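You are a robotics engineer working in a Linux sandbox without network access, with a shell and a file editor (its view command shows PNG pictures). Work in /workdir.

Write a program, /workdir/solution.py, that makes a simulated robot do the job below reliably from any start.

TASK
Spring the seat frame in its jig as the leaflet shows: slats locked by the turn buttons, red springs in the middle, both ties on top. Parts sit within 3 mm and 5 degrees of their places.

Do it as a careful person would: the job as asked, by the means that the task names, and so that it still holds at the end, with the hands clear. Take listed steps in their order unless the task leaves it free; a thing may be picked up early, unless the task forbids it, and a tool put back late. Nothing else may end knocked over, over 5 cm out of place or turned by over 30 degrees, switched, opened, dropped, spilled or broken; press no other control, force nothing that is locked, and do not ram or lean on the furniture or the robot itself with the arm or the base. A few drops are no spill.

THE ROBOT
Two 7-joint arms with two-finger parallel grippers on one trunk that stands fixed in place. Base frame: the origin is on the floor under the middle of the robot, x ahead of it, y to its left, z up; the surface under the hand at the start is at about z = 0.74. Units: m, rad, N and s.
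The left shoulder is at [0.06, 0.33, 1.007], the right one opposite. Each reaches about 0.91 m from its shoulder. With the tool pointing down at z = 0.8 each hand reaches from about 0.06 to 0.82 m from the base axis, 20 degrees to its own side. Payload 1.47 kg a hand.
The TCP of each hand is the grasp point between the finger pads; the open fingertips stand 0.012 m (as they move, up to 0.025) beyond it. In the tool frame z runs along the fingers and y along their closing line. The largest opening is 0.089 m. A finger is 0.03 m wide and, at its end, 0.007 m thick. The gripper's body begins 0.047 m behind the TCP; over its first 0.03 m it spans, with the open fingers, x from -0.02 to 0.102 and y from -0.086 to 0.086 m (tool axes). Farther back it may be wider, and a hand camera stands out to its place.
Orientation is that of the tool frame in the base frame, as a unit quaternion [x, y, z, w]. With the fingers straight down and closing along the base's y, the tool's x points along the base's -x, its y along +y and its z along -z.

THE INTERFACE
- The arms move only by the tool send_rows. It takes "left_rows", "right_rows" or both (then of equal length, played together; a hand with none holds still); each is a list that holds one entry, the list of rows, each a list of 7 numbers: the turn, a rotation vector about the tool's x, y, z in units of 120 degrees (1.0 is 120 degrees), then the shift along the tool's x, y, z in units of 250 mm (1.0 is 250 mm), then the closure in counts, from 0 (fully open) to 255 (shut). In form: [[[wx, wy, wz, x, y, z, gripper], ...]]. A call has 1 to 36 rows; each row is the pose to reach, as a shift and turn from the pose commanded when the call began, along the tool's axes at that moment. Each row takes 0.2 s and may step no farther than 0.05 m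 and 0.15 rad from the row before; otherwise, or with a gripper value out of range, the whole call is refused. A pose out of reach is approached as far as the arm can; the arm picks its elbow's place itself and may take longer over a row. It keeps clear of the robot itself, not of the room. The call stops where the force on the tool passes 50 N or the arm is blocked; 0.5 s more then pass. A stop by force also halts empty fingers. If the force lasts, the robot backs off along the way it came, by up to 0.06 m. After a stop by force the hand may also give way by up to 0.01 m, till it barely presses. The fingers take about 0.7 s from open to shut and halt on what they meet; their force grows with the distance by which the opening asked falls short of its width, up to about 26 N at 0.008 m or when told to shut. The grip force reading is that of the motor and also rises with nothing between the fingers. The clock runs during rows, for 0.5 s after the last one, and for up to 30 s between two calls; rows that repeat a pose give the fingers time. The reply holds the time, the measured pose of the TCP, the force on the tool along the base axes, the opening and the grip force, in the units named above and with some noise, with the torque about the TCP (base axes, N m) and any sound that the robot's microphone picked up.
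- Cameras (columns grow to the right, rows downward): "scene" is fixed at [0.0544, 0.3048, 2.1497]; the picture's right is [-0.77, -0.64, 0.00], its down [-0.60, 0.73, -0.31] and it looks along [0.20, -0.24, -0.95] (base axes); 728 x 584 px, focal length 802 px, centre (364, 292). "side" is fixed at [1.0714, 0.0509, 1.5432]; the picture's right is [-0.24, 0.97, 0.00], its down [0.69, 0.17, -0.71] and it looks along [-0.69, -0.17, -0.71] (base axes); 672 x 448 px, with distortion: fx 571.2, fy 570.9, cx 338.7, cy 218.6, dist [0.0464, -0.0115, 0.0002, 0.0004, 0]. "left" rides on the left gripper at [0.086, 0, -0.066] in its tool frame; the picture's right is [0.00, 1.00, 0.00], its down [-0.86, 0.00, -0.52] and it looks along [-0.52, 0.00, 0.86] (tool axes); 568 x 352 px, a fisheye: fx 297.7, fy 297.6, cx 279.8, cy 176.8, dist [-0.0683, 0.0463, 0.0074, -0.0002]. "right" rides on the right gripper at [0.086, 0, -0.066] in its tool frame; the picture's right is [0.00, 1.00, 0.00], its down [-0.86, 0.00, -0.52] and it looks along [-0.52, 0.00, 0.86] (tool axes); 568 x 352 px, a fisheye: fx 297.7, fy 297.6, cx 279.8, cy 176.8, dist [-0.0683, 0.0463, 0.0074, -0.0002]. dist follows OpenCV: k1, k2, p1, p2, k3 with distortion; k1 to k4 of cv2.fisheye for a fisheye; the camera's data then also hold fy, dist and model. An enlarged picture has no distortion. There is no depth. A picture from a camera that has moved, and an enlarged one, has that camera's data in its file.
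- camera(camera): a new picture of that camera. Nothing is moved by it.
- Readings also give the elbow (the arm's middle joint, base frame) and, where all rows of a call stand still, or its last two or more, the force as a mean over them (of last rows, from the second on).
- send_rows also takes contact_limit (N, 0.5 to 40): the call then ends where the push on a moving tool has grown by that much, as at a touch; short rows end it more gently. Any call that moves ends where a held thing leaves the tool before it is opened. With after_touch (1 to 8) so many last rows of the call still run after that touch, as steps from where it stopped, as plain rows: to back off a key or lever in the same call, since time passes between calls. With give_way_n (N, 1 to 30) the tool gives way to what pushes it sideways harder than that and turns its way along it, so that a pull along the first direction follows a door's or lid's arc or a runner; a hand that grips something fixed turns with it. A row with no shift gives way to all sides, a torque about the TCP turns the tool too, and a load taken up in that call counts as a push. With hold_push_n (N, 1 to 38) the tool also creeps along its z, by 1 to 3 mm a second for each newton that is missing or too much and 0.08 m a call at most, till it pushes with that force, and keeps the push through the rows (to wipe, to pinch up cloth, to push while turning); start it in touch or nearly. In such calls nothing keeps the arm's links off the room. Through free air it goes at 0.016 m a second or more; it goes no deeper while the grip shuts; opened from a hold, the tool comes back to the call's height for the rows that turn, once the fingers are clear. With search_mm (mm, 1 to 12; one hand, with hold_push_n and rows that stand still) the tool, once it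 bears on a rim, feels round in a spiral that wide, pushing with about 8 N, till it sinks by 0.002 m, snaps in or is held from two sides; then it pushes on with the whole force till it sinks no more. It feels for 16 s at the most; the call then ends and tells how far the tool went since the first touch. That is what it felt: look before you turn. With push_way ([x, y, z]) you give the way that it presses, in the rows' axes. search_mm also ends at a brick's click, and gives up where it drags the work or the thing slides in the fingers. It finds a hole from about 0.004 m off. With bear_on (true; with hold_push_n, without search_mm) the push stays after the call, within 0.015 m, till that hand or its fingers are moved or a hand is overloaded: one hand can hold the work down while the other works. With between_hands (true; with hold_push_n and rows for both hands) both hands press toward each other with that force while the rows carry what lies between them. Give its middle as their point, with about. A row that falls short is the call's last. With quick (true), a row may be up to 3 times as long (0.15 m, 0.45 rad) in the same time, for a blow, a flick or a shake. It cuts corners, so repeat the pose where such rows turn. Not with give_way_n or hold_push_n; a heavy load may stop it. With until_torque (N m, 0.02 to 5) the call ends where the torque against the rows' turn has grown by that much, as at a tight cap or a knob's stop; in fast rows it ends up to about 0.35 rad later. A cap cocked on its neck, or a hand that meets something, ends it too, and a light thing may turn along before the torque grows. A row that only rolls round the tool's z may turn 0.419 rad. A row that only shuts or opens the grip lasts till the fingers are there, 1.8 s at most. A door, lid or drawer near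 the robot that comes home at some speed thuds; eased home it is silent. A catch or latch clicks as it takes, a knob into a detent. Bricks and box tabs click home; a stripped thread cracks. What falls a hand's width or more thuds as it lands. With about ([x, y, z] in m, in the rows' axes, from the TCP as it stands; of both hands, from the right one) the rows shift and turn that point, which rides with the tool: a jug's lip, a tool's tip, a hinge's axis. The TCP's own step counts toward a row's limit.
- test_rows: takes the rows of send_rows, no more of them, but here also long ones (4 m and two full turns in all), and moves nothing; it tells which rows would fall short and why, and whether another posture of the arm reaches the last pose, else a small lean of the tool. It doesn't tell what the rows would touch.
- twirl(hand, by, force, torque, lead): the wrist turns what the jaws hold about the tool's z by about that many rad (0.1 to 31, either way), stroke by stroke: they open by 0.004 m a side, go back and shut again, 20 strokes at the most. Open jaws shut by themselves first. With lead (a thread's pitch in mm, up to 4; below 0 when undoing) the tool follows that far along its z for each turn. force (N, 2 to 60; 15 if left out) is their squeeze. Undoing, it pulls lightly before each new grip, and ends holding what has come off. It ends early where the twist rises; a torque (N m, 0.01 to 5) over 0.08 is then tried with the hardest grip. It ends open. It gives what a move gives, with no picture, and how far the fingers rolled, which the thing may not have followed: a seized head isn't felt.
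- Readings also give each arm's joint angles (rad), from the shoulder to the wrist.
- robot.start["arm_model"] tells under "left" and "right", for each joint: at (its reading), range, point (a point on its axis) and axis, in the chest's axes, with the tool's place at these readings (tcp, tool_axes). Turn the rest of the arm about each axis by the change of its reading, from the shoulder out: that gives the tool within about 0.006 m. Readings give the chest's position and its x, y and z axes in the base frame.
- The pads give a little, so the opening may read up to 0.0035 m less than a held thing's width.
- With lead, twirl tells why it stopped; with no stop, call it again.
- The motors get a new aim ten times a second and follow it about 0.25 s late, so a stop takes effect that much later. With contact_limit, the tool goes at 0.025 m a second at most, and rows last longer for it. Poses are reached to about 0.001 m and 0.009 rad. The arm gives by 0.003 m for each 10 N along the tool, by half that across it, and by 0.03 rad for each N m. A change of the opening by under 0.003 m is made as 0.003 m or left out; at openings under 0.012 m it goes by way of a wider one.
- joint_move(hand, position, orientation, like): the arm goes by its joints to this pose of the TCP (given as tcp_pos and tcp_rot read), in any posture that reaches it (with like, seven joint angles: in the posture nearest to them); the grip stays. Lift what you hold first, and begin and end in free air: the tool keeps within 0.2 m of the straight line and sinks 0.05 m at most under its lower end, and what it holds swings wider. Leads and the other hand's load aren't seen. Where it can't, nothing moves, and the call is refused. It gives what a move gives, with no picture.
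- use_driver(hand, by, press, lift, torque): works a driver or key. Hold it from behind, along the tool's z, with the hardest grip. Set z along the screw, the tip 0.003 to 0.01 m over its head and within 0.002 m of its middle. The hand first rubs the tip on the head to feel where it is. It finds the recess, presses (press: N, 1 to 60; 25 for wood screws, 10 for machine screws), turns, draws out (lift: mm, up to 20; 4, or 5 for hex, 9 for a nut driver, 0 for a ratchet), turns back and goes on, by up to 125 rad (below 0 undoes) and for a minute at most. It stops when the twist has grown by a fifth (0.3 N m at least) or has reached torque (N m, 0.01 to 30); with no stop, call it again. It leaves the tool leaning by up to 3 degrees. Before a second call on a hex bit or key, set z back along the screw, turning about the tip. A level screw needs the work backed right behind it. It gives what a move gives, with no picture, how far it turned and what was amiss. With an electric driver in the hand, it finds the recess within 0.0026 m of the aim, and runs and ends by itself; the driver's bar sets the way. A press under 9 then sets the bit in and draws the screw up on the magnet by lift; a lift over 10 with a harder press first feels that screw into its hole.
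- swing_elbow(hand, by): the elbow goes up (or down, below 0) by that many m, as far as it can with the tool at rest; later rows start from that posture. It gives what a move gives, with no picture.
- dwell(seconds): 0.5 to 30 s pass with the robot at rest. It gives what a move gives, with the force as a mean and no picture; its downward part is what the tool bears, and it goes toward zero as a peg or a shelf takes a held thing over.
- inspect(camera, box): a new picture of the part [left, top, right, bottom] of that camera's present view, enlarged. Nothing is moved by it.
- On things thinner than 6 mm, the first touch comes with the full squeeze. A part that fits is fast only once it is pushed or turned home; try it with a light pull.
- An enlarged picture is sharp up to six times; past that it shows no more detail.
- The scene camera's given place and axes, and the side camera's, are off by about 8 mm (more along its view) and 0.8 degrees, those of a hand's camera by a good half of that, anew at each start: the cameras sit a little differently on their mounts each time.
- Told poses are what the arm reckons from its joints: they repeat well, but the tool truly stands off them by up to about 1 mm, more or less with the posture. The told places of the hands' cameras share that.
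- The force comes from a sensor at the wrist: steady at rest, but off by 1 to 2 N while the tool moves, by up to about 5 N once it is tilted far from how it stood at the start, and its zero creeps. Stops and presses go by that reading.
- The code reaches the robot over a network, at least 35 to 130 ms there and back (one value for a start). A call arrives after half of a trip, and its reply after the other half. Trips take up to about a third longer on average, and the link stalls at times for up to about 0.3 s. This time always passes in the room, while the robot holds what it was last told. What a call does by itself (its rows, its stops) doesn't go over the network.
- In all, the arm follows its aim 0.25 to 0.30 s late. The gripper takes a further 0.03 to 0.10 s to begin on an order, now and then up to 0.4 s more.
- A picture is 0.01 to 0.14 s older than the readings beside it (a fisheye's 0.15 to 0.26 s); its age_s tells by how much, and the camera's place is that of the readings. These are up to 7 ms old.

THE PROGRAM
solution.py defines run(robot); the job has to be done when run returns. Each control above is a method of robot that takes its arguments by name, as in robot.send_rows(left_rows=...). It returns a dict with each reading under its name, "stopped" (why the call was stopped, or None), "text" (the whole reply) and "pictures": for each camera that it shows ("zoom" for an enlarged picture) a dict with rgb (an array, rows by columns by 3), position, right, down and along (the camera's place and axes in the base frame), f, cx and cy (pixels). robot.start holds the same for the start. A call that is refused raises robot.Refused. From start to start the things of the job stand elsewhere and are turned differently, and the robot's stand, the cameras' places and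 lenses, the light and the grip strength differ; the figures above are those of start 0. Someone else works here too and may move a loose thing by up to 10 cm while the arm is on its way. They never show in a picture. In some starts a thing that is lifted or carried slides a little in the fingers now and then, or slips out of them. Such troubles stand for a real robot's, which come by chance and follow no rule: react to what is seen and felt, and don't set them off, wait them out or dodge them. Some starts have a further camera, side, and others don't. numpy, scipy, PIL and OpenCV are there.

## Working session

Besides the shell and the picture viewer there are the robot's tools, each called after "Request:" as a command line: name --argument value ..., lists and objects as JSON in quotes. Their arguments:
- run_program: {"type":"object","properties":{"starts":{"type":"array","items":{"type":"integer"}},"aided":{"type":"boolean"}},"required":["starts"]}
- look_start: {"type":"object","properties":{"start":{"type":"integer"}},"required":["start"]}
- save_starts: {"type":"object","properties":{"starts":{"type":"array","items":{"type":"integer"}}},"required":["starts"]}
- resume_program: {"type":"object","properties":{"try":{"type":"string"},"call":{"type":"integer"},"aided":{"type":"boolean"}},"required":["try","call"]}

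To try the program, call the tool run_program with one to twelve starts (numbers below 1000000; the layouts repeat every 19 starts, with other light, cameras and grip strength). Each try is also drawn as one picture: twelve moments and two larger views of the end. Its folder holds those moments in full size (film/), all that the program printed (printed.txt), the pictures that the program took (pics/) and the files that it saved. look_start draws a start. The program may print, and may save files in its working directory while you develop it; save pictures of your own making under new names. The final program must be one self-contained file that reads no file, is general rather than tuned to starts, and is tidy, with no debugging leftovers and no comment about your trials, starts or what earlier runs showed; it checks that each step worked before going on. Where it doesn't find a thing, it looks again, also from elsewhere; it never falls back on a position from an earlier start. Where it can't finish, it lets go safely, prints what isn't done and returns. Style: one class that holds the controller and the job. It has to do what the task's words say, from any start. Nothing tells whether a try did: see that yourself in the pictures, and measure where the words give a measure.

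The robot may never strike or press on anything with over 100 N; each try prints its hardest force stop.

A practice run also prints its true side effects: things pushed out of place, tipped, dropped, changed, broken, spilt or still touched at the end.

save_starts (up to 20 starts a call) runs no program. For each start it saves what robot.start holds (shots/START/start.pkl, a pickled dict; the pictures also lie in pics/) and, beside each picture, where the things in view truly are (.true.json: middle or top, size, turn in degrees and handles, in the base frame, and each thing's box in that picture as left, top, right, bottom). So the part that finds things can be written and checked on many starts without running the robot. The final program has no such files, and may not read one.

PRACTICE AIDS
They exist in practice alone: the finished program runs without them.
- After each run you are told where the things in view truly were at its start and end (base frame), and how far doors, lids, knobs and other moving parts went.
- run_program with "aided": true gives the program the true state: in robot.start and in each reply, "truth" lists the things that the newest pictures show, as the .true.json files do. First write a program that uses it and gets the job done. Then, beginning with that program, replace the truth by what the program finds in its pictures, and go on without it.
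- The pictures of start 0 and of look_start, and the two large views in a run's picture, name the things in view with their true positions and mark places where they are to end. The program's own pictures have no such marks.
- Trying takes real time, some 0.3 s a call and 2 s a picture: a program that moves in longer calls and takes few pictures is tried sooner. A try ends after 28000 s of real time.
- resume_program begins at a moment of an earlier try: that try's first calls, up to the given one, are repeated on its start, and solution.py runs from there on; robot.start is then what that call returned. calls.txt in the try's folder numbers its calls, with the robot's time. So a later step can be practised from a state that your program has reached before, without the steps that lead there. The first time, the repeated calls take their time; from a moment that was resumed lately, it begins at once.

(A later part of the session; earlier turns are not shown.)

Request:
run_program --starts '[65,66,67,68,69,70,71,72,73,74,75,76]'

```text
start 65: the program ran to its end; ended at 677 s after 363 calls; force stops 0; side effects: none; picture: runs/040_start65/film.png
truly, at the start (base frame, m): steel spring slat middle [0.345, 0.135, 0.766], turned 0.0 degrees; steel spring slat middle [0.345, -0.095, 0.766], turned 0.0 degrees; steel spring slat middle [0.51, -0.205, 0.766], turned -90.0 degrees; steel spring slat middle [0.51, -0.285, 0.766], turned -90.0 degrees; blue coil spring middle [0.405, 0.245, 0.789], turned -90.0 degrees; blue coil spring middle [0.447, 0.33, 0.789], turned -50.0 degrees; red coil spring middle [0.365, 0.33, 0.789], turned -10.0 degrees; red coil spring middle [0.478, 0.245, 0.789], turned 30.0 degrees; red coil spring middle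 [0.551, 0.245, 0.789], turned 70.0 degrees; red coil spring middle [0.611, 0.33, 0.789], turned 110.0 degrees; blue coil spring middle [0.53, 0.343, 0.789], turned -172.0 degrees; blue coil spring middle [0.624, 0.245, 0.789], turned -170.0 degrees; spring tie middle [0.5, 0.416, 0.763], turned 0.0 degrees; spring tie middle [0.5, -0.37, 0.763], turned 0.0 degrees; front right turn button middle [0.424, -0.042, 0.791], turned to -0.0 degrees (shut 0.0, open 90.0); back right turn button middle [0.606, -0.042, 0.791], turned to -0.0 degrees (shut 0.0, open 90.0)
truly, at the end (base frame, m): steel spring slat middle [0.515, 0.113, 0.788], turned 90.0 degrees; steel spring slat middle [0.515, 0.05, 0.788], turned 90.0 degrees; steel spring slat middle [0.515, -0.011, 0.788], turned -90.0 degrees; steel spring slat middle [0.515, -0.073, 0.788], turned -90.0 degrees; blue coil spring middle [0.474, -0.073, 0.823], turned -89.0 degrees; blue coil spring middle [0.473, 0.113, 0.823], turned -46.0 degrees; red coil spring middle [0.473, 0.051, 0.823], turned -14.0 degrees; red coil spring middle [0.473, -0.012, 0.823], turned 26.0 degrees; red coil spring middle [0.557, -0.012, 0.823], turned 67.0 degrees; red coil spring middle [0.557, 0.051, 0.823], turned 63.0 degrees; blue coil spring middle [0.557, 0.112, 0.823], turned 128.0 degrees; blue coil spring middle [0.557, -0.073, 0.823], turned -114.0 degrees; spring tie middle [0.557, 0.02, 0.862], turned 90.0 degrees; spring tie middle [0.473, 0.02, 0.862], turned 90.0 degrees
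truly, parts that move: front right turn button turns from 0 (shut) to 90 (open) degrees: -0 at the start, -0 to 89.8 on the way, 89.8 at the end; back right turn button turns from 0 (shut) to 90 (open) degrees: -0 at the start, -0 to 90 on the way, 90 at the end; front left turn button turns from 0 (shut) to 90 (open) degrees: -0 at the start, -0 to 90 on the way, 90 at the end; back left turn button turns from 0 (shut) to 90 (open) degrees: -0 at the start, -0 to 90 on the way, 90 at the end
Setback: a blue spring is not where it was expected
The seat frame is sprung.

start 66: the program ran to its end; ended at 712 s after 375 calls; force stops 0; side effects: none; picture: runs/040_start66/film.png
truly, at the start (base frame, m): steel spring slat middle [0.345, 0.035, 0.766], turned 0.0 degrees; steel spring slat middle [0.345, -0.195, 0.766], turned 0.0 degrees; steel spring slat middle [0.51, -0.305, 0.766], turned -90.0 degrees; steel spring slat middle [0.51, -0.385, 0.766], turned -90.0 degrees; blue coil spring middle [0.405, 0.145, 0.789], turned -90.0 degrees; blue coil spring middle [0.447, 0.23, 0.789], turned -50.0 degrees; red coil spring middle [0.365, 0.23, 0.789], turned -10.0 degrees; red coil spring middle [0.478, 0.145, 0.789], turned 30.0 degrees; red coil spring middle [0.551, 0.145, 0.789], turned 70.0 degrees; red coil spring middle [0.611, 0.23, 0.789], turned 110.0 degrees; blue coil spring middle [0.529, 0.23, 0.789], turned 150.0 degrees; blue coil spring middle [0.624, 0.145, 0.789], turned -170.0 degrees; spring tie middle [0.5, 0.316, 0.763], turned 0.0 degrees; spring tie middle [0.488, -0.541, 0.757], turned -178.0 degrees; front right turn button middle [0.424, -0.142, 0.791], turned to -0.0 degrees (shut 0.0, open 90.0); front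 left turn button middle [0.424, -0.018, 0.791], turned to -0.0 degrees (shut 0.0, open 90.0)
truly, at the end (base frame, m): steel spring slat middle [0.516, 0.013, 0.788], turned 90.0 degrees; steel spring slat middle [0.515, -0.049, 0.788], turned 90.0 degrees; steel spring slat middle [0.515, -0.111, 0.788], turned -90.0 degrees; steel spring slat middle [0.514, -0.173, 0.788], turned -90.0 degrees; blue coil spring middle [0.557, -0.173, 0.823], turned -149.0 degrees; blue coil spring middle [0.473, 0.014, 0.823], turned -48.0 degrees; red coil spring middle [0.473, -0.048, 0.823], turned -1.0 degrees; red coil spring middle [0.472, -0.111, 0.823], turned 29.0 degrees; red coil spring middle [0.556, -0.112, 0.823], turned 71.0 degrees; red coil spring middle [0.557, -0.049, 0.823], turned 167.0 degrees; blue coil spring middle [0.558, 0.012, 0.823], turned -156.0 degrees; blue coil spring middle [0.472, -0.172, 0.823], turned 126.0 degrees; spring tie middle [0.556, -0.08, 0.862], turned -90.0 degrees; spring tie middle [0.473, -0.079, 0.862], turned -90.0 degrees; yellow air stapler magazine slide middle [0.364, 0.818, 0.762], slid to 0.0 (shut 0.0, open 0.11); yellow air stapler hose coupler middle [0.256, 0.882, 0.762], turned -82.0 degrees
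truly, parts that move: front right turn button turns from 0 (shut) to 90 (open) degrees: -0 at the start, -0 to 89.5 on the way, 89.5 at the end; front left turn button turns from 0 (shut) to 90 (open) degrees: -0 at the start, -0 to 89.8 on the way, 89.8 at the end; yellow air stapler magazine slide slides from 0 (shut) to 110 (open) mm: 0 at the start, 0 to 0 on the way, 0 at the end; back left turn button turns from 0 (shut) to 90 (open) degrees: -0 at the start, -0 to 89.3 on the way, 89.3 at the end; back right turn button turns from 0 (shut) to 90 (open) degrees: 0 at the start, 0 to 89.6 on the way, 89.6 at the end
The seat frame is sprung.

start 67: the program ran to its end; ended at 897 s after 460 calls; force stops 0; side effects: none; picture: runs/040_start67/film.png
truly, at the start (base frame, m): steel spring slat middle [0.395, 0.185, 0.766], turned 0.0 degrees; steel spring slat middle [0.395, -0.045, 0.766], turned 0.0 degrees; steel spring slat middle [0.56, -0.155, 0.766], turned -90.0 degrees; steel spring slat middle [0.56, -0.235, 0.766], turned -90.0 degrees; blue coil spring middle [0.455, 0.295, 0.789], turned -90.0 degrees; blue coil spring middle [0.497, 0.38, 0.789], turned -50.0 degrees; red coil spring middle [0.415, 0.38, 0.789], turned -10.0 degrees; red coil spring middle [0.528, 0.295, 0.789], turned 30.0 degrees; red coil spring middle [0.601, 0.295, 0.789], turned 70.0 degrees; red coil spring middle [0.661, 0.38, 0.789], turned 110.0 degrees; blue coil spring middle [0.579, 0.38, 0.789], turned 150.0 degrees; blue coil spring middle [0.674, 0.295, 0.789], turned -170.0 degrees; spring tie middle [0.55, 0.466, 0.763], turned 0.0 degrees; spring tie middle [0.55, -0.32, 0.763], turned 0.0 degrees; front right turn button middle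 [0.474, 0.008, 0.791], turned to -0.0 degrees (shut 0.0, open 90.0); front left turn button middle [0.474, 0.132, 0.791], turned to -0.0 degrees (shut 0.0, open 90.0)
truly, at the end (base frame, m): steel spring slat middle [0.565, 0.163, 0.788], turned -90.0 degrees; steel spring slat middle [0.565, 0.102, 0.788], turned -90.0 degrees; steel spring slat middle [0.565, 0.04, 0.788], turned -90.0 degrees; steel spring slat middle [0.565, -0.022, 0.788], turned -90.0 degrees; blue coil spring middle [0.523, -0.023, 0.823], turned -130.0 degrees; blue coil spring middle [0.522, 0.163, 0.823], turned -50.0 degrees; red coil spring middle [0.523, 0.102, 0.823], turned -5.0 degrees; red coil spring middle [0.523, 0.039, 0.823], turned -146.0 degrees; red coil spring middle [0.607, 0.04, 0.823], turned 70.0 degrees; red coil spring middle [0.607, 0.102, 0.823], turned 54.0 degrees; blue coil spring middle [0.607, 0.164, 0.823], turned 150.0 degrees; blue coil spring middle [0.607, -0.023, 0.823], turned -168.0 degrees; spring tie middle [0.523, 0.071, 0.862], turned -90.0 degrees; spring tie middle [0.607, 0.071, 0.862], turned 90.0 degrees
truly, parts that move: front right turn button turns from 0 (shut) to 90 (open) degrees: -0 at the start, -0 to 90 on the way, 90 at the end; front left turn button turns from 0 (shut) to 90 (open) degrees: -0 at the start, -0 to 90 on the way, 90 at the end; back left turn button turns from 0 (shut) to 90 (open) degrees: 0 at the start, 0 to 90 on the way, 90 at the end; back right turn button turns from 0 (shut) to 90 (open) degrees: 0 at the start, 0 to 90 on the way, 90 at the end
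Setback: a red spring slipped out of the fingers
Setback: stopped in row 8 (left hand): the held thing left the tool; the commanded pose is now the measured one
Setback: a blue spring is not where it was expected
Setback: the fingers did not get hold of a red spring
The seat frame is sprung.

start 68: the program ran to its end; ended at 694 s after 371 calls; force stops 0; side effects: none; picture: runs/040_start68/film.png
truly, at the start (base frame, m): steel spring slat middle [0.395, 0.035, 0.766], turned 0.0 degrees; steel spring slat middle [0.395, -0.195, 0.766], turned 0.0 degrees; steel spring slat middle [0.56, -0.305, 0.766], turned -90.0 degrees; steel spring slat middle [0.56, -0.385, 0.766], turned -90.0 degrees; blue coil spring middle [0.455, 0.145, 0.789], turned -90.0 degrees; blue coil spring middle [0.497, 0.23, 0.789], turned -50.0 degrees; red coil spring middle [0.415, 0.23, 0.789], turned -10.0 degrees; red coil spring middle [0.528, 0.145, 0.789], turned 30.0 degrees; red coil spring middle [0.601, 0.145, 0.789], turned 70.0 degrees; red coil spring middle [0.661, 0.23, 0.789], turned 110.0 degrees; blue coil spring middle [0.579, 0.23, 0.789], turned 150.0 degrees; blue coil spring middle [0.674, 0.145, 0.789], turned -170.0 degrees; spring tie middle [0.55, 0.316, 0.763], turned 0.0 degrees; spring tie middle [0.52, -0.475, 0.763], turned 173.0 degrees; front right turn button middle [0.474, -0.142, 0.791], turned to 0.0 degrees (shut 0.0, open 90.0); front left turn button middle [0.474, -0.018, 0.791], turned to 0.0 degrees (shut 0.0, open 90.0)
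truly, at the end (base frame, m): steel spring slat middle [0.565, 0.012, 0.788], turned 90.0 degrees; steel spring slat middle [0.565, -0.05, 0.788], turned 90.0 degrees; steel spring slat middle [0.565, -0.112, 0.788], turned -90.0 degrees; steel spring slat middle [0.565, -0.174, 0.788], turned -90.0 degrees; blue coil spring middle [0.607, -0.174, 0.823], turned -149.0 degrees; blue coil spring middle [0.523, 0.012, 0.823], turned -45.0 degrees; red coil spring middle [0.524, -0.051, 0.823], turned -15.0 degrees; red coil spring middle [0.608, -0.113, 0.823], turned 27.0 degrees; red coil spring middle [0.523, -0.113, 0.823], turned 66.0 degrees; red coil spring middle [0.607, -0.05, 0.823], turned 56.0 degrees; blue coil spring middle [0.607, 0.011, 0.823], turned -154.0 degrees; blue coil spring middle [0.523, -0.175, 0.823], turned -111.0 degrees; spring tie middle [0.607, -0.082, 0.862], turned -90.0 degrees; spring tie middle [0.523, -0.082, 0.862], turned 90.0 degrees; yellow air stapler hose coupler middle [0.306, 0.882, 0.762], turned -82.0 degrees; yellow air stapler magazine slide middle [0.414, 0.818, 0.762], slid to 0.0 (shut 0.0, open 0.11)
truly, parts that move: front right turn button turns from 0 (shut) to 90 (open) degrees: 0 at the start, 0 to 89 on the way, 89 at the end; front left turn button turns from 0 (shut) to 90 (open) degrees: 0 at the start, 0 to 88.7 on the way, 88.7 at the end; yellow air stapler magazine slide slides from 0 (shut) to 110 (open) mm: 0 at the start, 0 to 0 on the way, 0 at the end; back left turn button turns from 0 (shut) to 90 (open) degrees: 0 at the start, 0 to 89.9 on the way, 89.9 at the end; back right turn button turns from 0 (shut) to 90 (open) degrees: 0 at the start, 0 to 89.7 on the way, 89.7 at the end
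The seat frame is sprung.

start 69: the program ran to its end; ended at 701 s after 359 calls; force stops 0; side effects: none; picture: runs/040_start69/film.png
truly, at the start (base frame, m): steel spring slat middle [0.395, 0.085, 0.766], turned 0.0 degrees; steel spring slat middle [0.395, -0.145, 0.766], turned 0.0 degrees; steel spring slat middle [0.56, -0.255, 0.766], turned -90.0 degrees; steel spring slat middle [0.56, -0.335, 0.766], turned -90.0 degrees; blue coil spring middle [0.455, 0.195, 0.789], turned -90.0 degrees; blue coil spring middle [0.497, 0.28, 0.789], turned -50.0 degrees; red coil spring middle [0.415, 0.28, 0.789], turned -10.0 degrees; red coil spring middle [0.528, 0.195, 0.789], turned 30.0 degrees; red coil spring middle [0.601, 0.195, 0.789], turned 70.0 degrees; red coil spring middle [0.661, 0.28, 0.789], turned 110.0 degrees; blue coil spring middle [0.579, 0.28, 0.789], turned 150.0 degrees; blue coil spring middle [0.674, 0.195, 0.789], turned -170.0 degrees; spring tie middle [0.55, 0.366, 0.763], turned 0.0 degrees; spring tie middle [0.55, -0.42, 0.763], turned 0.0 degrees; front right turn button middle [0.474, -0.092, 0.791], turned to -0.0 degrees (shut 0.0, open 90.0); front left turn button middle [0.474, 0.032, 0.791], turned to -0.0 degrees (shut 0.0, open 90.0)
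truly, at the end (base frame, m): steel spring slat middle [0.566, 0.062, 0.788], turned -90.0 degrees; steel spring slat middle [0.565, -0.001, 0.788], turned 90.0 degrees; steel spring slat middle [0.565, -0.062, 0.788], turned -90.0 degrees; steel spring slat middle [0.565, -0.124, 0.788], turned -90.0 degrees; blue coil spring middle [0.607, -0.124, 0.823], turned -148.0 degrees; blue coil spring middle [0.524, 0.063, 0.823], turned -48.0 degrees; red coil spring middle [0.522, -0.001, 0.823], turned -13.0 degrees; red coil spring middle [0.523, -0.062, 0.823], turned 27.0 degrees; red coil spring middle [0.607, -0.063, 0.823], turned 66.0 degrees; red coil spring middle [0.608, 0.0, 0.823], turned 56.0 degrees; blue coil spring middle [0.607, 0.061, 0.823], turned 147.0 degrees; blue coil spring middle [0.523, -0.125, 0.823], turned -112.0 degrees; spring tie middle [0.523, -0.031, 0.862], turned -90.0 degrees; spring tie middle [0.607, -0.031, 0.862], turned 90.0 degrees
truly, parts that move: front right turn button turns from 0 (shut) to 90 (open) degrees: -0 at the start, -0 to 90 on the way, 90 at the end; front left turn button turns from 0 (shut) to 90 (open) degrees: -0 at the start, -0 to 89.8 on the way, 89.8 at the end; back left turn button turns from 0 (shut) to 90 (open) degrees: -0 at the start, -0 to 89.4 on the way, 89.4 at the end; back right turn button turns from 0 (shut) to 90 (open) degrees: 0 at the start, 0 to 89.5 on the way, 89.5 at the end
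The seat frame is sprung.

start 70: the program ran to its end; ended at 703 s after 381 calls; force stops 0; side effects: none; picture: runs/040_start70/film.png
truly, at the start (base frame, m): steel spring slat middle [0.395, 0.085, 0.766], turned 0.0 degrees; steel spring slat middle [0.395, -0.145, 0.766], turned 0.0 degrees; steel spring slat middle [0.56, -0.255, 0.766], turned -90.0 degrees; steel spring slat middle [0.56, -0.335, 0.766], turned -90.0 degrees; blue coil spring middle [0.455, 0.195, 0.789], turned -90.0 degrees; blue coil spring middle [0.497, 0.28, 0.789], turned -50.0 degrees; red coil spring middle [0.415, 0.28, 0.789], turned -10.0 degrees; red coil spring middle [0.528, 0.195, 0.789], turned 30.0 degrees; red coil spring middle [0.601, 0.195, 0.789], turned 70.0 degrees; red coil spring middle [0.661, 0.28, 0.789], turned 110.0 degrees; blue coil spring middle [0.579, 0.28, 0.789], turned 150.0 degrees; blue coil spring middle [0.674, 0.195, 0.789], turned -170.0 degrees; spring tie middle [0.55, 0.366, 0.763], turned 0.0 degrees; spring tie middle [0.55, -0.42, 0.763], turned 0.0 degrees; front right turn button middle [0.474, -0.092, 0.791], turned to -0.0 degrees (shut 0.0, open 90.0); front left turn button middle [0.474, 0.032, 0.791], turned to -0.0 degrees (shut 0.0, open 90.0)
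truly, at the end (base frame, m): steel spring slat middle [0.565, 0.064, 0.788], turned -90.0 degrees; steel spring slat middle [0.565, 0.001, 0.788], turned -90.0 degrees; steel spring slat middle [0.565, -0.061, 0.788], turned -90.0 degrees; steel spring slat middle [0.566, -0.123, 0.788], turned -90.0 degrees; blue coil spring middle [0.607, -0.123, 0.823], turned -147.0 degrees; blue coil spring middle [0.523, 0.063, 0.823], turned -49.0 degrees; red coil spring middle [0.523, 0.001, 0.823], turned -14.0 degrees; red coil spring middle [0.524, -0.06, 0.823], turned 28.0 degrees; red coil spring middle [0.607, -0.061, 0.823], turned 65.0 degrees; red coil spring middle [0.607, 0.001, 0.823], turned 67.0 degrees; blue coil spring middle [0.607, 0.063, 0.823], turned 146.0 degrees; blue coil spring middle [0.523, -0.123, 0.823], turned -111.0 degrees; spring tie middle [0.523, -0.03, 0.862], turned -90.0 degrees; spring tie middle [0.607, -0.031, 0.862], turned -90.0 degrees
truly, parts that move: front right turn button turns from 0 (shut) to 90 (open) degrees: -0 at the start, -0 to 89.8 on the way, 89.8 at the end; front left turn button turns from 0 (shut) to 90 (open) degrees: -0 at the start, -0 to 89.9 on the way, 89.9 at the end; back right turn button turns from 0 (shut) to 90 (open) degrees: -0 at the start, -0 to 89.7 on the way, 89.7 at the end; back left turn button turns from 0 (shut) to 90 (open) degrees: 0 at the start, 0 to 90 on the way, 90 at the end
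Setback: a red spring is not where it was expected
The seat frame is sprung.

start 71: the program ran to its end; ended at 739 s after 379 calls; force stops 0; side effects: none; picture: runs/040_start71/film.png
truly, at the start (base frame, m): steel spring slat middle [0.445, 0.085, 0.766], turned 0.0 degrees; steel spring slat middle [0.445, -0.145, 0.766], turned 0.0 degrees; steel spring slat middle [0.61, -0.255, 0.766], turned -90.0 degrees; steel spring slat middle [0.61, -0.335, 0.766], turned -90.0 degrees; blue coil spring middle [0.505, 0.195, 0.789], turned -90.0 degrees; blue coil spring middle [0.547, 0.28, 0.789], turned -50.0 degrees; red coil spring middle [0.465, 0.28, 0.789], turned -10.0 degrees; red coil spring middle [0.578, 0.195, 0.789], turned 30.0 degrees; red coil spring middle [0.651, 0.195, 0.789], turned 70.0 degrees; red coil spring middle [0.711, 0.28, 0.789], turned 110.0 degrees; blue coil spring middle [0.629, 0.28, 0.789], turned 150.0 degrees; blue coil spring middle [0.724, 0.195, 0.789], turned -170.0 degrees; spring tie middle [0.6, 0.366, 0.763], turned 0.0 degrees; spring tie middle [0.581, -0.492, 0.752], turned 0.0 degrees; front right turn button middle [0.524, -0.092, 0.791], turned to 0.0 degrees (shut 0.0, open 90.0); front left turn button middle [0.524, 0.032, 0.791], turned to 0.0 degrees (shut 0.0, open 90.0)
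truly, at the end (base frame, m): steel spring slat middle [0.613, 0.063, 0.788], turned -90.0 degrees; steel spring slat middle [0.614, 0.002, 0.788], turned 90.0 degrees; steel spring slat middle [0.615, -0.061, 0.788], turned -89.0 degrees; steel spring slat middle [0.615, -0.123, 0.788], turned -90.0 degrees; blue coil spring middle [0.656, -0.122, 0.823], turned -148.0 degrees; blue coil spring middle [0.572, 0.062, 0.823], turned -56.0 degrees; red coil spring middle [0.572, 0.002, 0.823], turned -14.0 degrees; red coil spring middle [0.573, -0.061, 0.823], turned 27.0 degrees; red coil spring middle [0.656, -0.061, 0.823], turned 67.0 degrees; red coil spring middle [0.655, 0.002, 0.823], turned 55.0 degrees; blue coil spring middle [0.655, 0.063, 0.823], turned 96.0 degrees; blue coil spring middle [0.573, -0.123, 0.823], turned -111.0 degrees; spring tie middle [0.572, -0.03, 0.862], turned -89.0 degrees; spring tie middle [0.656, -0.03, 0.862], turned -90.0 degrees
truly, parts that move: front right turn button turns from 0 (shut) to 90 (open) degrees: 0 at the start, 0 to 89.8 on the way, 89.8 at the end; front left turn button turns from 0 (shut) to 90 (open) degrees: 0 at the start, 0 to 89.7 on the way, 89.7 at the end; back left turn button turns from 0 (shut) to 90 (open) degrees: 0 at the start, 0 to 90 on the way, 90 at the end; back right turn button turns from 0 (shut) to 90 (open) degrees: 0 at the start, 0 to 90 on the way, 90 at the end
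The seat frame is sprung.

start 72: the program ran to its end; ended at 714 s after 371 calls; force stops 0; side effects: none; picture: runs/040_start72/film.png
truly, at the start (base frame, m): steel spring slat middle [0.395, 0.035, 0.766], turned 0.0 degrees; steel spring slat middle [0.395, -0.195, 0.766], turned 0.0 degrees; steel spring slat middle [0.56, -0.305, 0.766], turned -90.0 degrees; steel spring slat middle [0.56, -0.385, 0.766], turned -90.0 degrees; blue coil spring middle [0.455, 0.145, 0.789], turned -90.0 degrees; blue coil spring middle [0.497, 0.23, 0.789], turned -50.0 degrees; red coil spring middle [0.415, 0.23, 0.789], turned -10.0 degrees; red coil spring middle [0.528, 0.145, 0.789], turned 30.0 degrees; red coil spring middle [0.601, 0.145, 0.789], turned 70.0 degrees; red coil spring middle [0.661, 0.23, 0.789], turned 110.0 degrees; blue coil spring middle [0.579, 0.23, 0.789], turned 150.0 degrees; blue coil spring middle [0.674, 0.145, 0.789], turned -170.0 degrees; spring tie middle [0.55, 0.316, 0.763], turned 0.0 degrees; spring tie middle [0.55, -0.47, 0.763], turned 0.0 degrees; front right turn button middle [0.474, -0.142, 0.791], turned to -0.0 degrees (shut 0.0, open 90.0); front left turn button middle [0.474, -0.018, 0.791], turned to -0.0 degrees (shut 0.0, open 90.0)
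truly, at the end (base frame, m): steel spring slat middle [0.565, 0.012, 0.788], turned 90.0 degrees; steel spring slat middle [0.565, -0.05, 0.788], turned 90.0 degrees; steel spring slat middle [0.564, -0.112, 0.788], turned -90.0 degrees; steel spring slat middle [0.565, -0.174, 0.788], turned -90.0 degrees; blue coil spring middle [0.606, -0.174, 0.823], turned -149.0 degrees; blue coil spring middle [0.523, 0.013, 0.823], turned -46.0 degrees; red coil spring middle [0.523, -0.049, 0.823], turned -14.0 degrees; red coil spring middle [0.607, -0.112, 0.823], turned 27.0 degrees; red coil spring middle [0.523, -0.112, 0.823], turned 67.0 degrees; red coil spring middle [0.607, -0.05, 0.823], turned 57.0 degrees; blue coil spring middle [0.608, 0.012, 0.823], turned 146.0 degrees; blue coil spring middle [0.523, -0.173, 0.823], turned -112.0 degrees; spring tie middle [0.523, -0.081, 0.862], turned -91.0 degrees; spring tie middle [0.607, -0.081, 0.862], turned 90.0 degrees; yellow air stapler magazine slide middle [0.415, 0.818, 0.762], slid to 0.0 (shut 0.0, open 0.11)
truly, parts that move: front right turn button turns from 0 (shut) to 90 (open) degrees: -0 at the start, -0 to 89.3 on the way, 89.3 at the end; front left turn button turns from 0 (shut) to 90 (open) degrees: -0 at the start, -0 to 89.3 on the way, 89.3 at the end; yellow air stapler magazine slide slides from 0 (shut) to 110 (open) mm: 0 at the start, 0 to 0 on the way, 0 at the end; back left turn button turns from 0 (shut) to 90 (open) degrees: -0 at the start, -0 to 89.3 on the way, 89.3 at the end; back right turn button turns from 0 (shut) to 90 (open) degrees: 0 at the start, 0 to 89.8 on the way, 89.8 at the end
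Setback: a slat slipped out of the fingers
The seat frame is sprung.

start 73: the program ran to its end; ended at 778 s after 406 calls; force stops 0; side effects: none; picture: runs/040_start73/film.png
truly, at the start (base frame, m): steel spring slat middle [0.445, 0.035, 0.766], turned 0.0 degrees; steel spring slat middle [0.445, -0.195, 0.766], turned 0.0 degrees; steel spring slat middle [0.61, -0.305, 0.766], turned -90.0 degrees; steel spring slat middle [0.61, -0.385, 0.766], turned -90.0 degrees; blue coil spring middle [0.505, 0.145, 0.789], turned -90.0 degrees; blue coil spring middle [0.547, 0.23, 0.789], turned -50.0 degrees; red coil spring middle [0.465, 0.23, 0.789], turned -10.0 degrees; red coil spring middle [0.578, 0.145, 0.789], turned 30.0 degrees; red coil spring middle [0.651, 0.145, 0.789], turned 70.0 degrees; red coil spring middle [0.711, 0.23, 0.789], turned 110.0 degrees; blue coil spring middle [0.629, 0.23, 0.789], turned 150.0 degrees; blue coil spring middle [0.724, 0.145, 0.789], turned -170.0 degrees; spring tie middle [0.6, 0.316, 0.763], turned 0.0 degrees; spring tie middle [0.6, -0.47, 0.763], turned 0.0 degrees; front right turn button middle [0.524, -0.142, 0.791], turned to -0.0 degrees (shut 0.0, open 90.0); front left turn button middle [0.524, -0.018, 0.791], turned to -0.0 degrees (shut 0.0, open 90.0)
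truly, at the end (base frame, m): steel spring slat middle [0.613, 0.013, 0.788], turned 90.0 degrees; steel spring slat middle [0.614, -0.049, 0.788], turned -90.0 degrees; steel spring slat middle [0.615, -0.111, 0.788], turned -90.0 degrees; steel spring slat middle [0.614, -0.173, 0.788], turned -90.0 degrees; blue coil spring middle [0.657, -0.173, 0.823], turned -132.0 degrees; blue coil spring middle [0.572, 0.012, 0.823], turned -71.0 degrees; red coil spring middle [0.656, -0.048, 0.823], turned 50.0 degrees; red coil spring middle [0.656, -0.11, 0.823], turned 26.0 degrees; red coil spring middle [0.573, -0.112, 0.823], turned 72.0 degrees; red coil spring middle [0.571, -0.049, 0.823], turned 48.0 degrees; blue coil spring middle [0.656, 0.013, 0.823], turned 94.0 degrees; blue coil spring middle [0.573, -0.173, 0.823], turned -119.0 degrees; spring tie middle [0.572, -0.081, 0.862], turned -90.0 degrees; spring tie middle [0.656, -0.079, 0.862], turned 90.0 degrees; yellow air stapler hose coupler middle [0.356, 0.882, 0.762], turned -82.0 degrees
truly, parts that move: front right turn button turns from 0 (shut) to 90 (open) degrees: -0 at the start, -0 to 90 on the way, 90 at the end; front left turn button turns from 0 (shut) to 90 (open) degrees: -0 at the start, -0 to 89.8 on the way, 89.8 at the end; back right turn button turns from 0 (shut) to 90 (open) degrees: -0 at the start, -0 to 90 on the way, 90 at the end; back left turn button turns from 0 (shut) to 90 (open) degrees: 0 at the start, 0 to 90 on the way, 90 at the end
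Setback: a red spring is not where it was expected
The seat frame is sprung.

start 74: the program ran to its end; ended at 692 s after 364 calls; force stops 0; side effects: none; picture: runs/040_start74/film.png
truly, at the start (base frame, m): steel spring slat middle [0.345, 0.135, 0.766], turned 0.0 degrees; steel spring slat middle [0.345, -0.095, 0.766], turned 0.0 degrees; steel spring slat middle [0.51, -0.205, 0.766], turned -90.0 degrees; steel spring slat middle [0.51, -0.285, 0.766], turned -90.0 degrees; blue coil spring middle [0.405, 0.245, 0.789], turned -90.0 degrees; blue coil spring middle [0.447, 0.33, 0.789], turned -50.0 degrees; red coil spring middle [0.365, 0.33, 0.789], turned -10.0 degrees; red coil spring middle [0.478, 0.245, 0.789], turned 30.0 degrees; red coil spring middle [0.551, 0.245, 0.789], turned 70.0 degrees; red coil spring middle [0.611, 0.33, 0.789], turned 110.0 degrees; blue coil spring middle [0.529, 0.33, 0.789], turned 150.0 degrees; blue coil spring middle [0.624, 0.245, 0.789], turned -170.0 degrees; spring tie middle [0.5, 0.416, 0.763], turned 0.0 degrees; spring tie middle [0.5, -0.37, 0.763], turned 0.0 degrees; front right turn button middle [0.424, -0.042, 0.791], turned to -0.0 degrees (shut 0.0, open 90.0); front left turn button middle [0.424, 0.082, 0.791], turned to -0.0 degrees (shut 0.0, open 90.0)
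truly, at the end (base frame, m): steel spring slat middle [0.516, 0.112, 0.788], turned 90.0 degrees; steel spring slat middle [0.515, 0.05, 0.788], turned 90.0 degrees; steel spring slat middle [0.515, -0.012, 0.788], turned -90.0 degrees; steel spring slat middle [0.515, -0.074, 0.788], turned -90.0 degrees; blue coil spring middle [0.473, -0.075, 0.823], turned -148.0 degrees; blue coil spring middle [0.473, 0.112, 0.823], turned -47.0 degrees; red coil spring middle [0.473, 0.05, 0.823], turned -15.0 degrees; red coil spring middle [0.473, -0.012, 0.823], turned 28.0 degrees; red coil spring middle [0.557, -0.012, 0.823], turned 68.0 degrees; red coil spring middle [0.556, 0.05, 0.823], turned 56.0 degrees; blue coil spring middle [0.557, 0.112, 0.823], turned 152.0 degrees; blue coil spring middle [0.557, -0.074, 0.823], turned -169.0 degrees; spring tie middle [0.473, 0.018, 0.862], turned -90.0 degrees; spring tie middle [0.556, 0.019, 0.862], turned 90.0 degrees
truly, parts that move: front right turn button turns from 0 (shut) to 90 (open) degrees: -0 at the start, -0 to 90 on the way, 90 at the end; front left turn button turns from 0 (shut) to 90 (open) degrees: -0 at the start, -0 to 90 on the way, 90 at the end; back left turn button turns from 0 (shut) to 90 (open) degrees: 0 at the start, 0 to 89.4 on the way, 89.4 at the end; back right turn button turns from 0 (shut) to 90 (open) degrees: 0 at the start, 0 to 89.7 on the way, 89.7 at the end
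The seat frame is sprung.

start 75: the program ran to its end; ended at 709 s after 368 calls; force stops 0; side effects: none; picture: runs/040_start75/film.png
truly, at the start (base frame, m): steel spring slat middle [0.395, 0.035, 0.766], turned 0.0 degrees; steel spring slat middle [0.395, -0.195, 0.766], turned 0.0 degrees; steel spring slat middle [0.56, -0.305, 0.766], turned -90.0 degrees; steel spring slat middle [0.56, -0.385, 0.766], turned -90.0 degrees; blue coil spring middle [0.455, 0.145, 0.789], turned -90.0 degrees; blue coil spring middle [0.497, 0.23, 0.789], turned -50.0 degrees; red coil spring middle [0.415, 0.23, 0.789], turned -10.0 degrees; red coil spring middle [0.528, 0.145, 0.789], turned 30.0 degrees; red coil spring middle [0.601, 0.145, 0.789], turned 70.0 degrees; red coil spring middle [0.661, 0.23, 0.789], turned 110.0 degrees; blue coil spring middle [0.579, 0.23, 0.789], turned 150.0 degrees; blue coil spring middle [0.674, 0.145, 0.789], turned -170.0 degrees; spring tie middle [0.55, 0.316, 0.763], turned 0.0 degrees; spring tie middle [0.55, -0.47, 0.763], turned 0.0 degrees; front right turn button middle [0.474, -0.142, 0.791], turned to -0.0 degrees (shut 0.0, open 90.0); front left turn button middle [0.474, -0.018, 0.791], turned to -0.0 degrees (shut 0.0, open 90.0)
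truly, at the end (base frame, m): steel spring slat middle [0.566, 0.013, 0.788], turned 90.0 degrees; steel spring slat middle [0.566, -0.049, 0.788], turned -90.0 degrees; steel spring slat middle [0.565, -0.111, 0.788], turned -90.0 degrees; steel spring slat middle [0.565, -0.173, 0.788], turned -91.0 degrees; blue coil spring middle [0.607, -0.174, 0.823], turned -149.0 degrees; blue coil spring middle [0.523, 0.013, 0.823], turned -58.0 degrees; red coil spring middle [0.523, -0.049, 0.823], turned -13.0 degrees; red coil spring middle [0.607, -0.111, 0.823], turned 28.0 degrees; red coil spring middle [0.523, -0.11, 0.823], turned 67.0 degrees; red coil spring middle [0.607, -0.049, 0.823], turned 56.0 degrees; blue coil spring middle [0.607, 0.012, 0.823], turned 156.0 degrees; blue coil spring middle [0.524, -0.173, 0.823], turned -113.0 degrees; spring tie middle [0.607, -0.08, 0.862], turned -90.0 degrees; spring tie middle [0.523, -0.079, 0.862], turned 90.0 degrees; yellow air stapler hose coupler middle [0.306, 0.882, 0.762], turned -82.0 degrees; yellow air stapler magazine slide middle [0.414, 0.818, 0.762], slid to 0.0 (shut 0.0, open 0.11)
truly, parts that move: front right turn button turns from 0 (shut) to 90 (open) degrees: -0 at the start, -0 to 89.5 on the way, 89.5 at the end; front left turn button turns from 0 (shut) to 90 (open) degrees: -0 at the start, -0 to 89.7 on the way, 89.7 at the end; yellow air stapler magazine slide slides from 0 (shut) to 110 (open) mm: 0 at the start, 0 to 0 on the way, 0 at the end; back right turn button turns from 0 (shut) to 90 (open) degrees: -0 at the start, -0 to 90 on the way, 90 at the end; back left turn button turns from 0 (shut) to 90 (open) degrees: 0 at the start, 0 to 90 on the way, 90 at the end
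The seat frame is sprung.

start 76: the program ran to its end; ended at 873 s after 464 calls; force stops 0; side effects: none; picture: runs/040_start76/film.png
truly, at the start (base frame, m): steel spring slat middle [0.295, 0.035, 0.766], turned 0.0 degrees; steel spring slat middle [0.295, -0.195, 0.766], turned 0.0 degrees; steel spring slat middle [0.46, -0.305, 0.766], turned -90.0 degrees; steel spring slat middle [0.46, -0.385, 0.766], turned -90.0 degrees; blue coil spring middle [0.355, 0.145, 0.789], turned -90.0 degrees; blue coil spring middle [0.397, 0.23, 0.789], turned -50.0 degrees; red coil spring middle [0.315, 0.23, 0.789], turned -10.0 degrees; red coil spring middle [0.428, 0.145, 0.789], turned 30.0 degrees; red coil spring middle [0.501, 0.145, 0.789], turned 70.0 degrees; red coil spring middle [0.561, 0.23, 0.789], turned 110.0 degrees; blue coil spring middle [0.479, 0.23, 0.789], turned 150.0 degrees; blue coil spring middle [0.574, 0.145, 0.789], turned -170.0 degrees; spring tie middle [0.45, 0.316, 0.763], turned 0.0 degrees; spring tie middle [0.407, -0.512, 0.763], turned 161.0 degrees; front right turn button middle [0.374, -0.142, 0.791], turned to 0.0 degrees (shut 0.0, open 90.0); back right turn button middle [0.556, -0.142, 0.791], turned to 0.0 degrees (shut 0.0, open 90.0)
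truly, at the end (base frame, m): steel spring slat middle [0.464, 0.013, 0.788], turned 90.0 degrees; steel spring slat middle [0.464, -0.049, 0.788], turned 90.0 degrees; steel spring slat middle [0.463, -0.111, 0.788], turned -90.0 degrees; steel spring slat middle [0.464, -0.173, 0.788], turned -90.0 degrees; blue coil spring middle [0.422, -0.173, 0.823], turned -147.0 degrees; blue coil spring middle [0.422, 0.013, 0.823], turned 28.0 degrees; red coil spring middle [0.422, -0.049, 0.823], turned -10.0 degrees; red coil spring middle [0.422, -0.111, 0.823], turned -5.0 degrees; red coil spring middle [0.506, -0.111, 0.823], turned 68.0 degrees; red coil spring middle [0.506, -0.049, 0.823], turned 168.0 degrees; blue coil spring middle [0.506, 0.013, 0.823], turned 155.0 degrees; blue coil spring middle [0.506, -0.173, 0.823], turned -114.0 degrees; spring tie middle [0.505, -0.08, 0.862], turned -90.0 degrees; spring tie middle [0.422, -0.08, 0.862], turned 90.0 degrees; yellow air stapler magazine slide middle [0.314, 0.818, 0.762], slid to 0.0 (shut 0.0, open 0.11); yellow air stapler hose coupler middle [0.206, 0.882, 0.762], turned -82.0 degrees
truly, parts that move: front right turn button turns from 0 (shut) to 90 (open) degrees: 0 at the start, 0 to 89.5 on the way, 89.5 at the end; back right turn button turns from 0 (shut) to 90 (open) degrees: 0 at the start, 0 to 89.8 on the way, 89.8 at the end; yellow air stapler magazine slide slides from 0 (shut) to 110 (open) mm: 0 at the start, 0 to 0 on the way, 0 at the end; front left turn button turns from 0 (shut) to 90 (open) degrees: 0 at the start, 0 to 89.7 on the way, 89.7 at the end; back left turn button turns from 0 (shut) to 90 (open) degrees: 0 at the start, 0 to 89.8 on the way, 89.8 at the end
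Setback: stopped in row 7 (left hand): the held thing left the tool; the commanded pose is now the measured one
Setback: a red spring slipped out of the fingers
Setback: the fingers did not get hold of a red spring
Setback: a tie slipped out of the fingers
The seat frame is sprung.
```

```bash
cd /workdir && cmp solution.py dev/final_candidate3.py && echo same && ls runs/040_start76 && for s in 65 66 67 68 69 70 71 72 73 74 75 76; do echo "== $s"; cat runs/040_start$s/printed.txt; done; grep -h -i -c "thud" runs/040_start*/calls.txt
```

```text
same
calls.txt
film
film.png
pics
printed.txt
solution.py
== 65
Setback: a blue spring is not where it was expected
The seat frame is sprung.
== 66
The seat frame is sprung.
== 67
Setback: a red spring slipped out of the fingers
Setback: stopped in row 8 (left hand): the held thing left the tool; the commanded pose is now the measured one
Setback: a blue spring is not where it was expected
Setback: the fingers did not get hold of a red spring
The seat frame is sprung.
== 68
The seat frame is sprung.
== 69
The seat frame is sprung.
== 70
Setback: a red spring is not where it was expected
The seat frame is sprung.
== 71
The seat frame is sprung.
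== 72
Setback: a slat slipped out of the fingers
The seat frame is sprung.
== 73
Setback: a red spring is not where it was expected
The seat frame is sprung.
== 74
The seat frame is sprung.
== 75
The seat frame is sprung.
== 76
Setback: stopped in row 7 (left hand): the held thing left the tool; the commanded pose is now the measured one
Setback: a red spring slipped out of the fingers
Setback: the fingers did not get hold of a red spring
Setback: a tie slipped out of the fingers
The seat frame is sprung.
0
0
0
0
0
0
0
0
0
0
0
0
```

View /workdir/runs/040_start76/film.png

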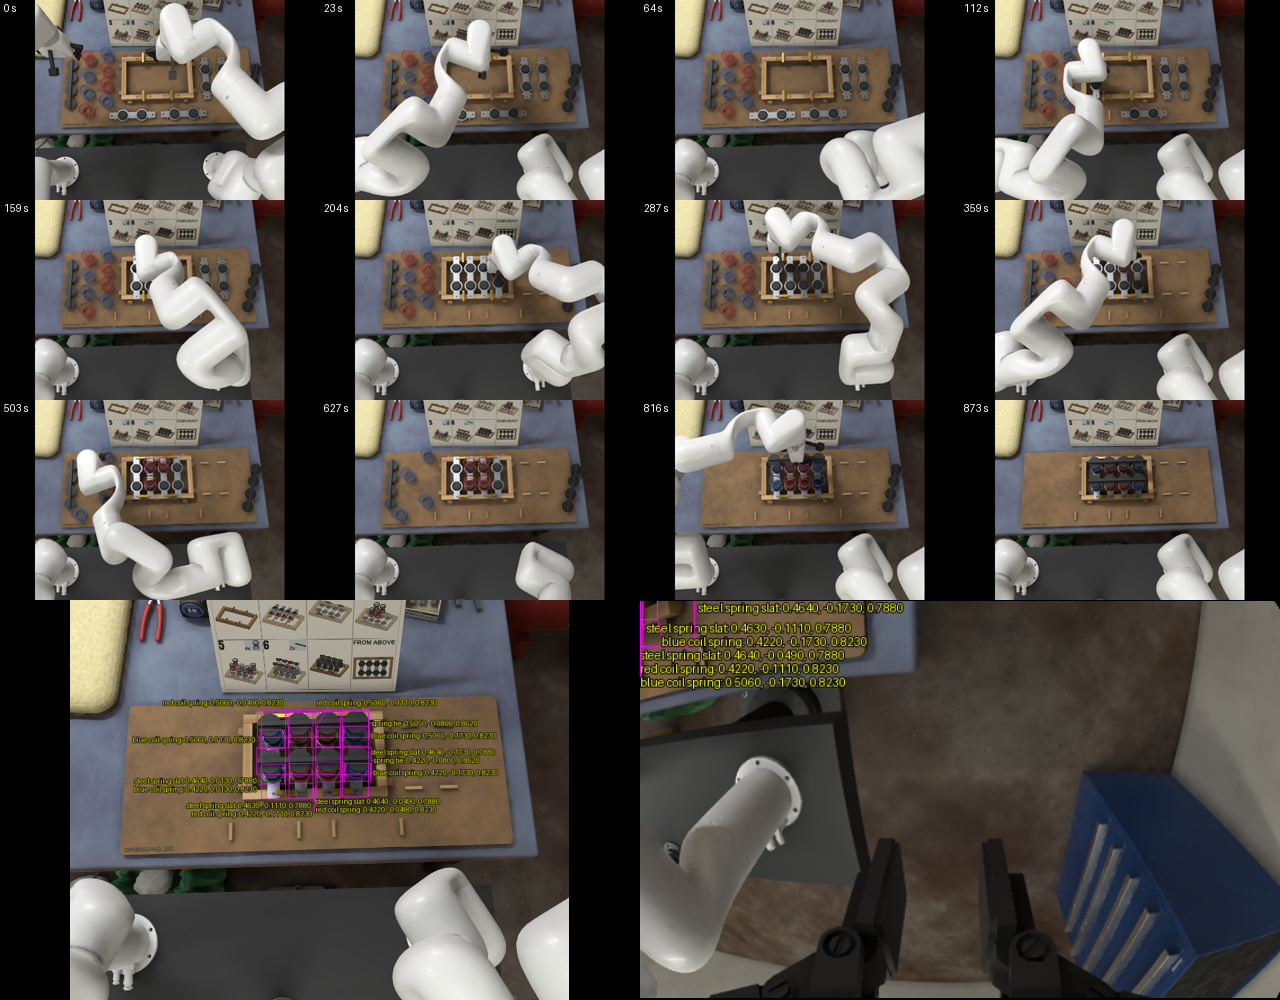

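View /workdir/runs/040_start67/film.png

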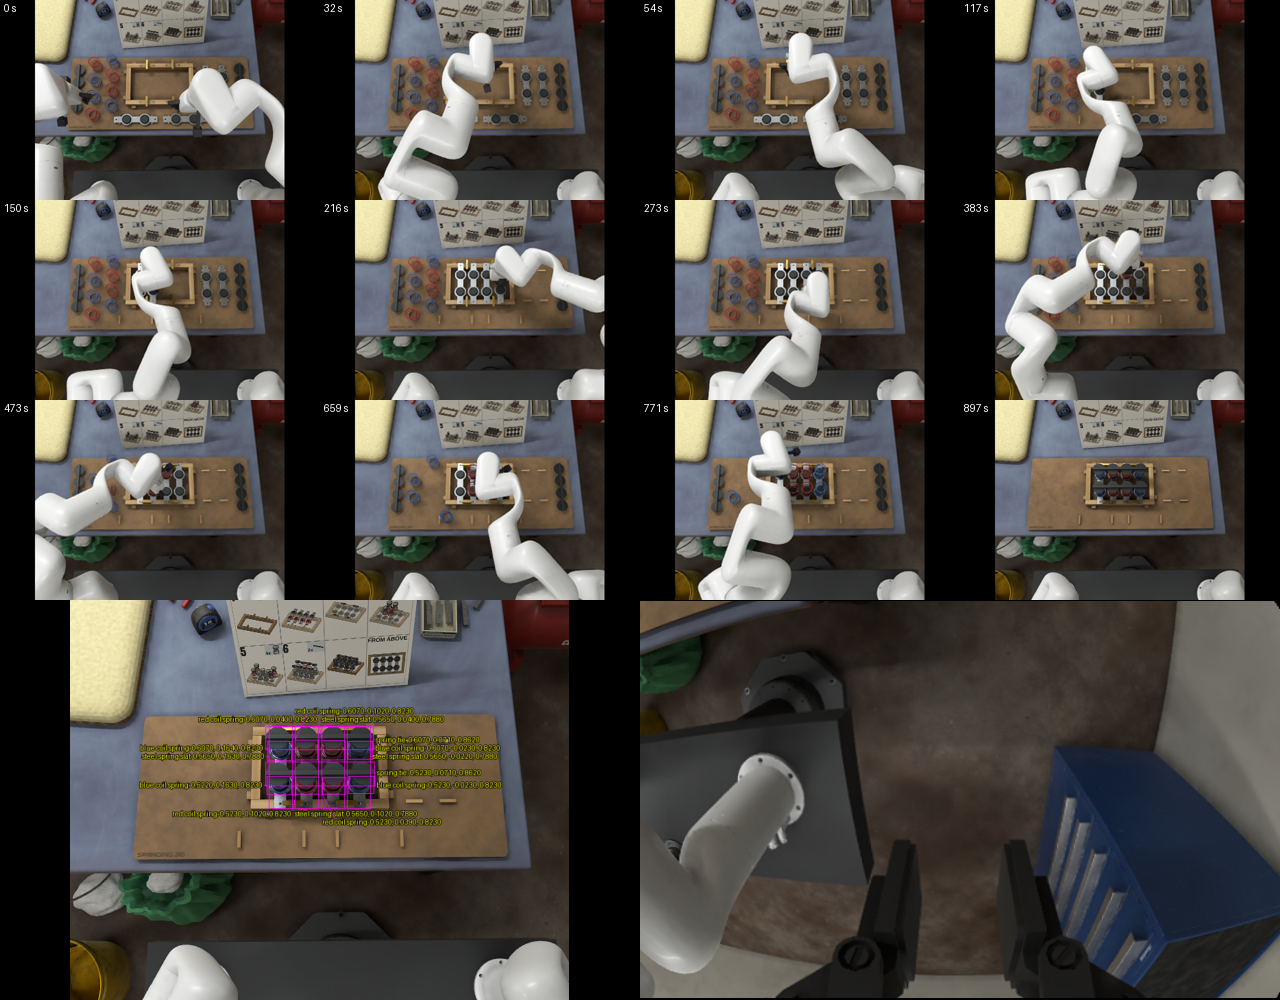

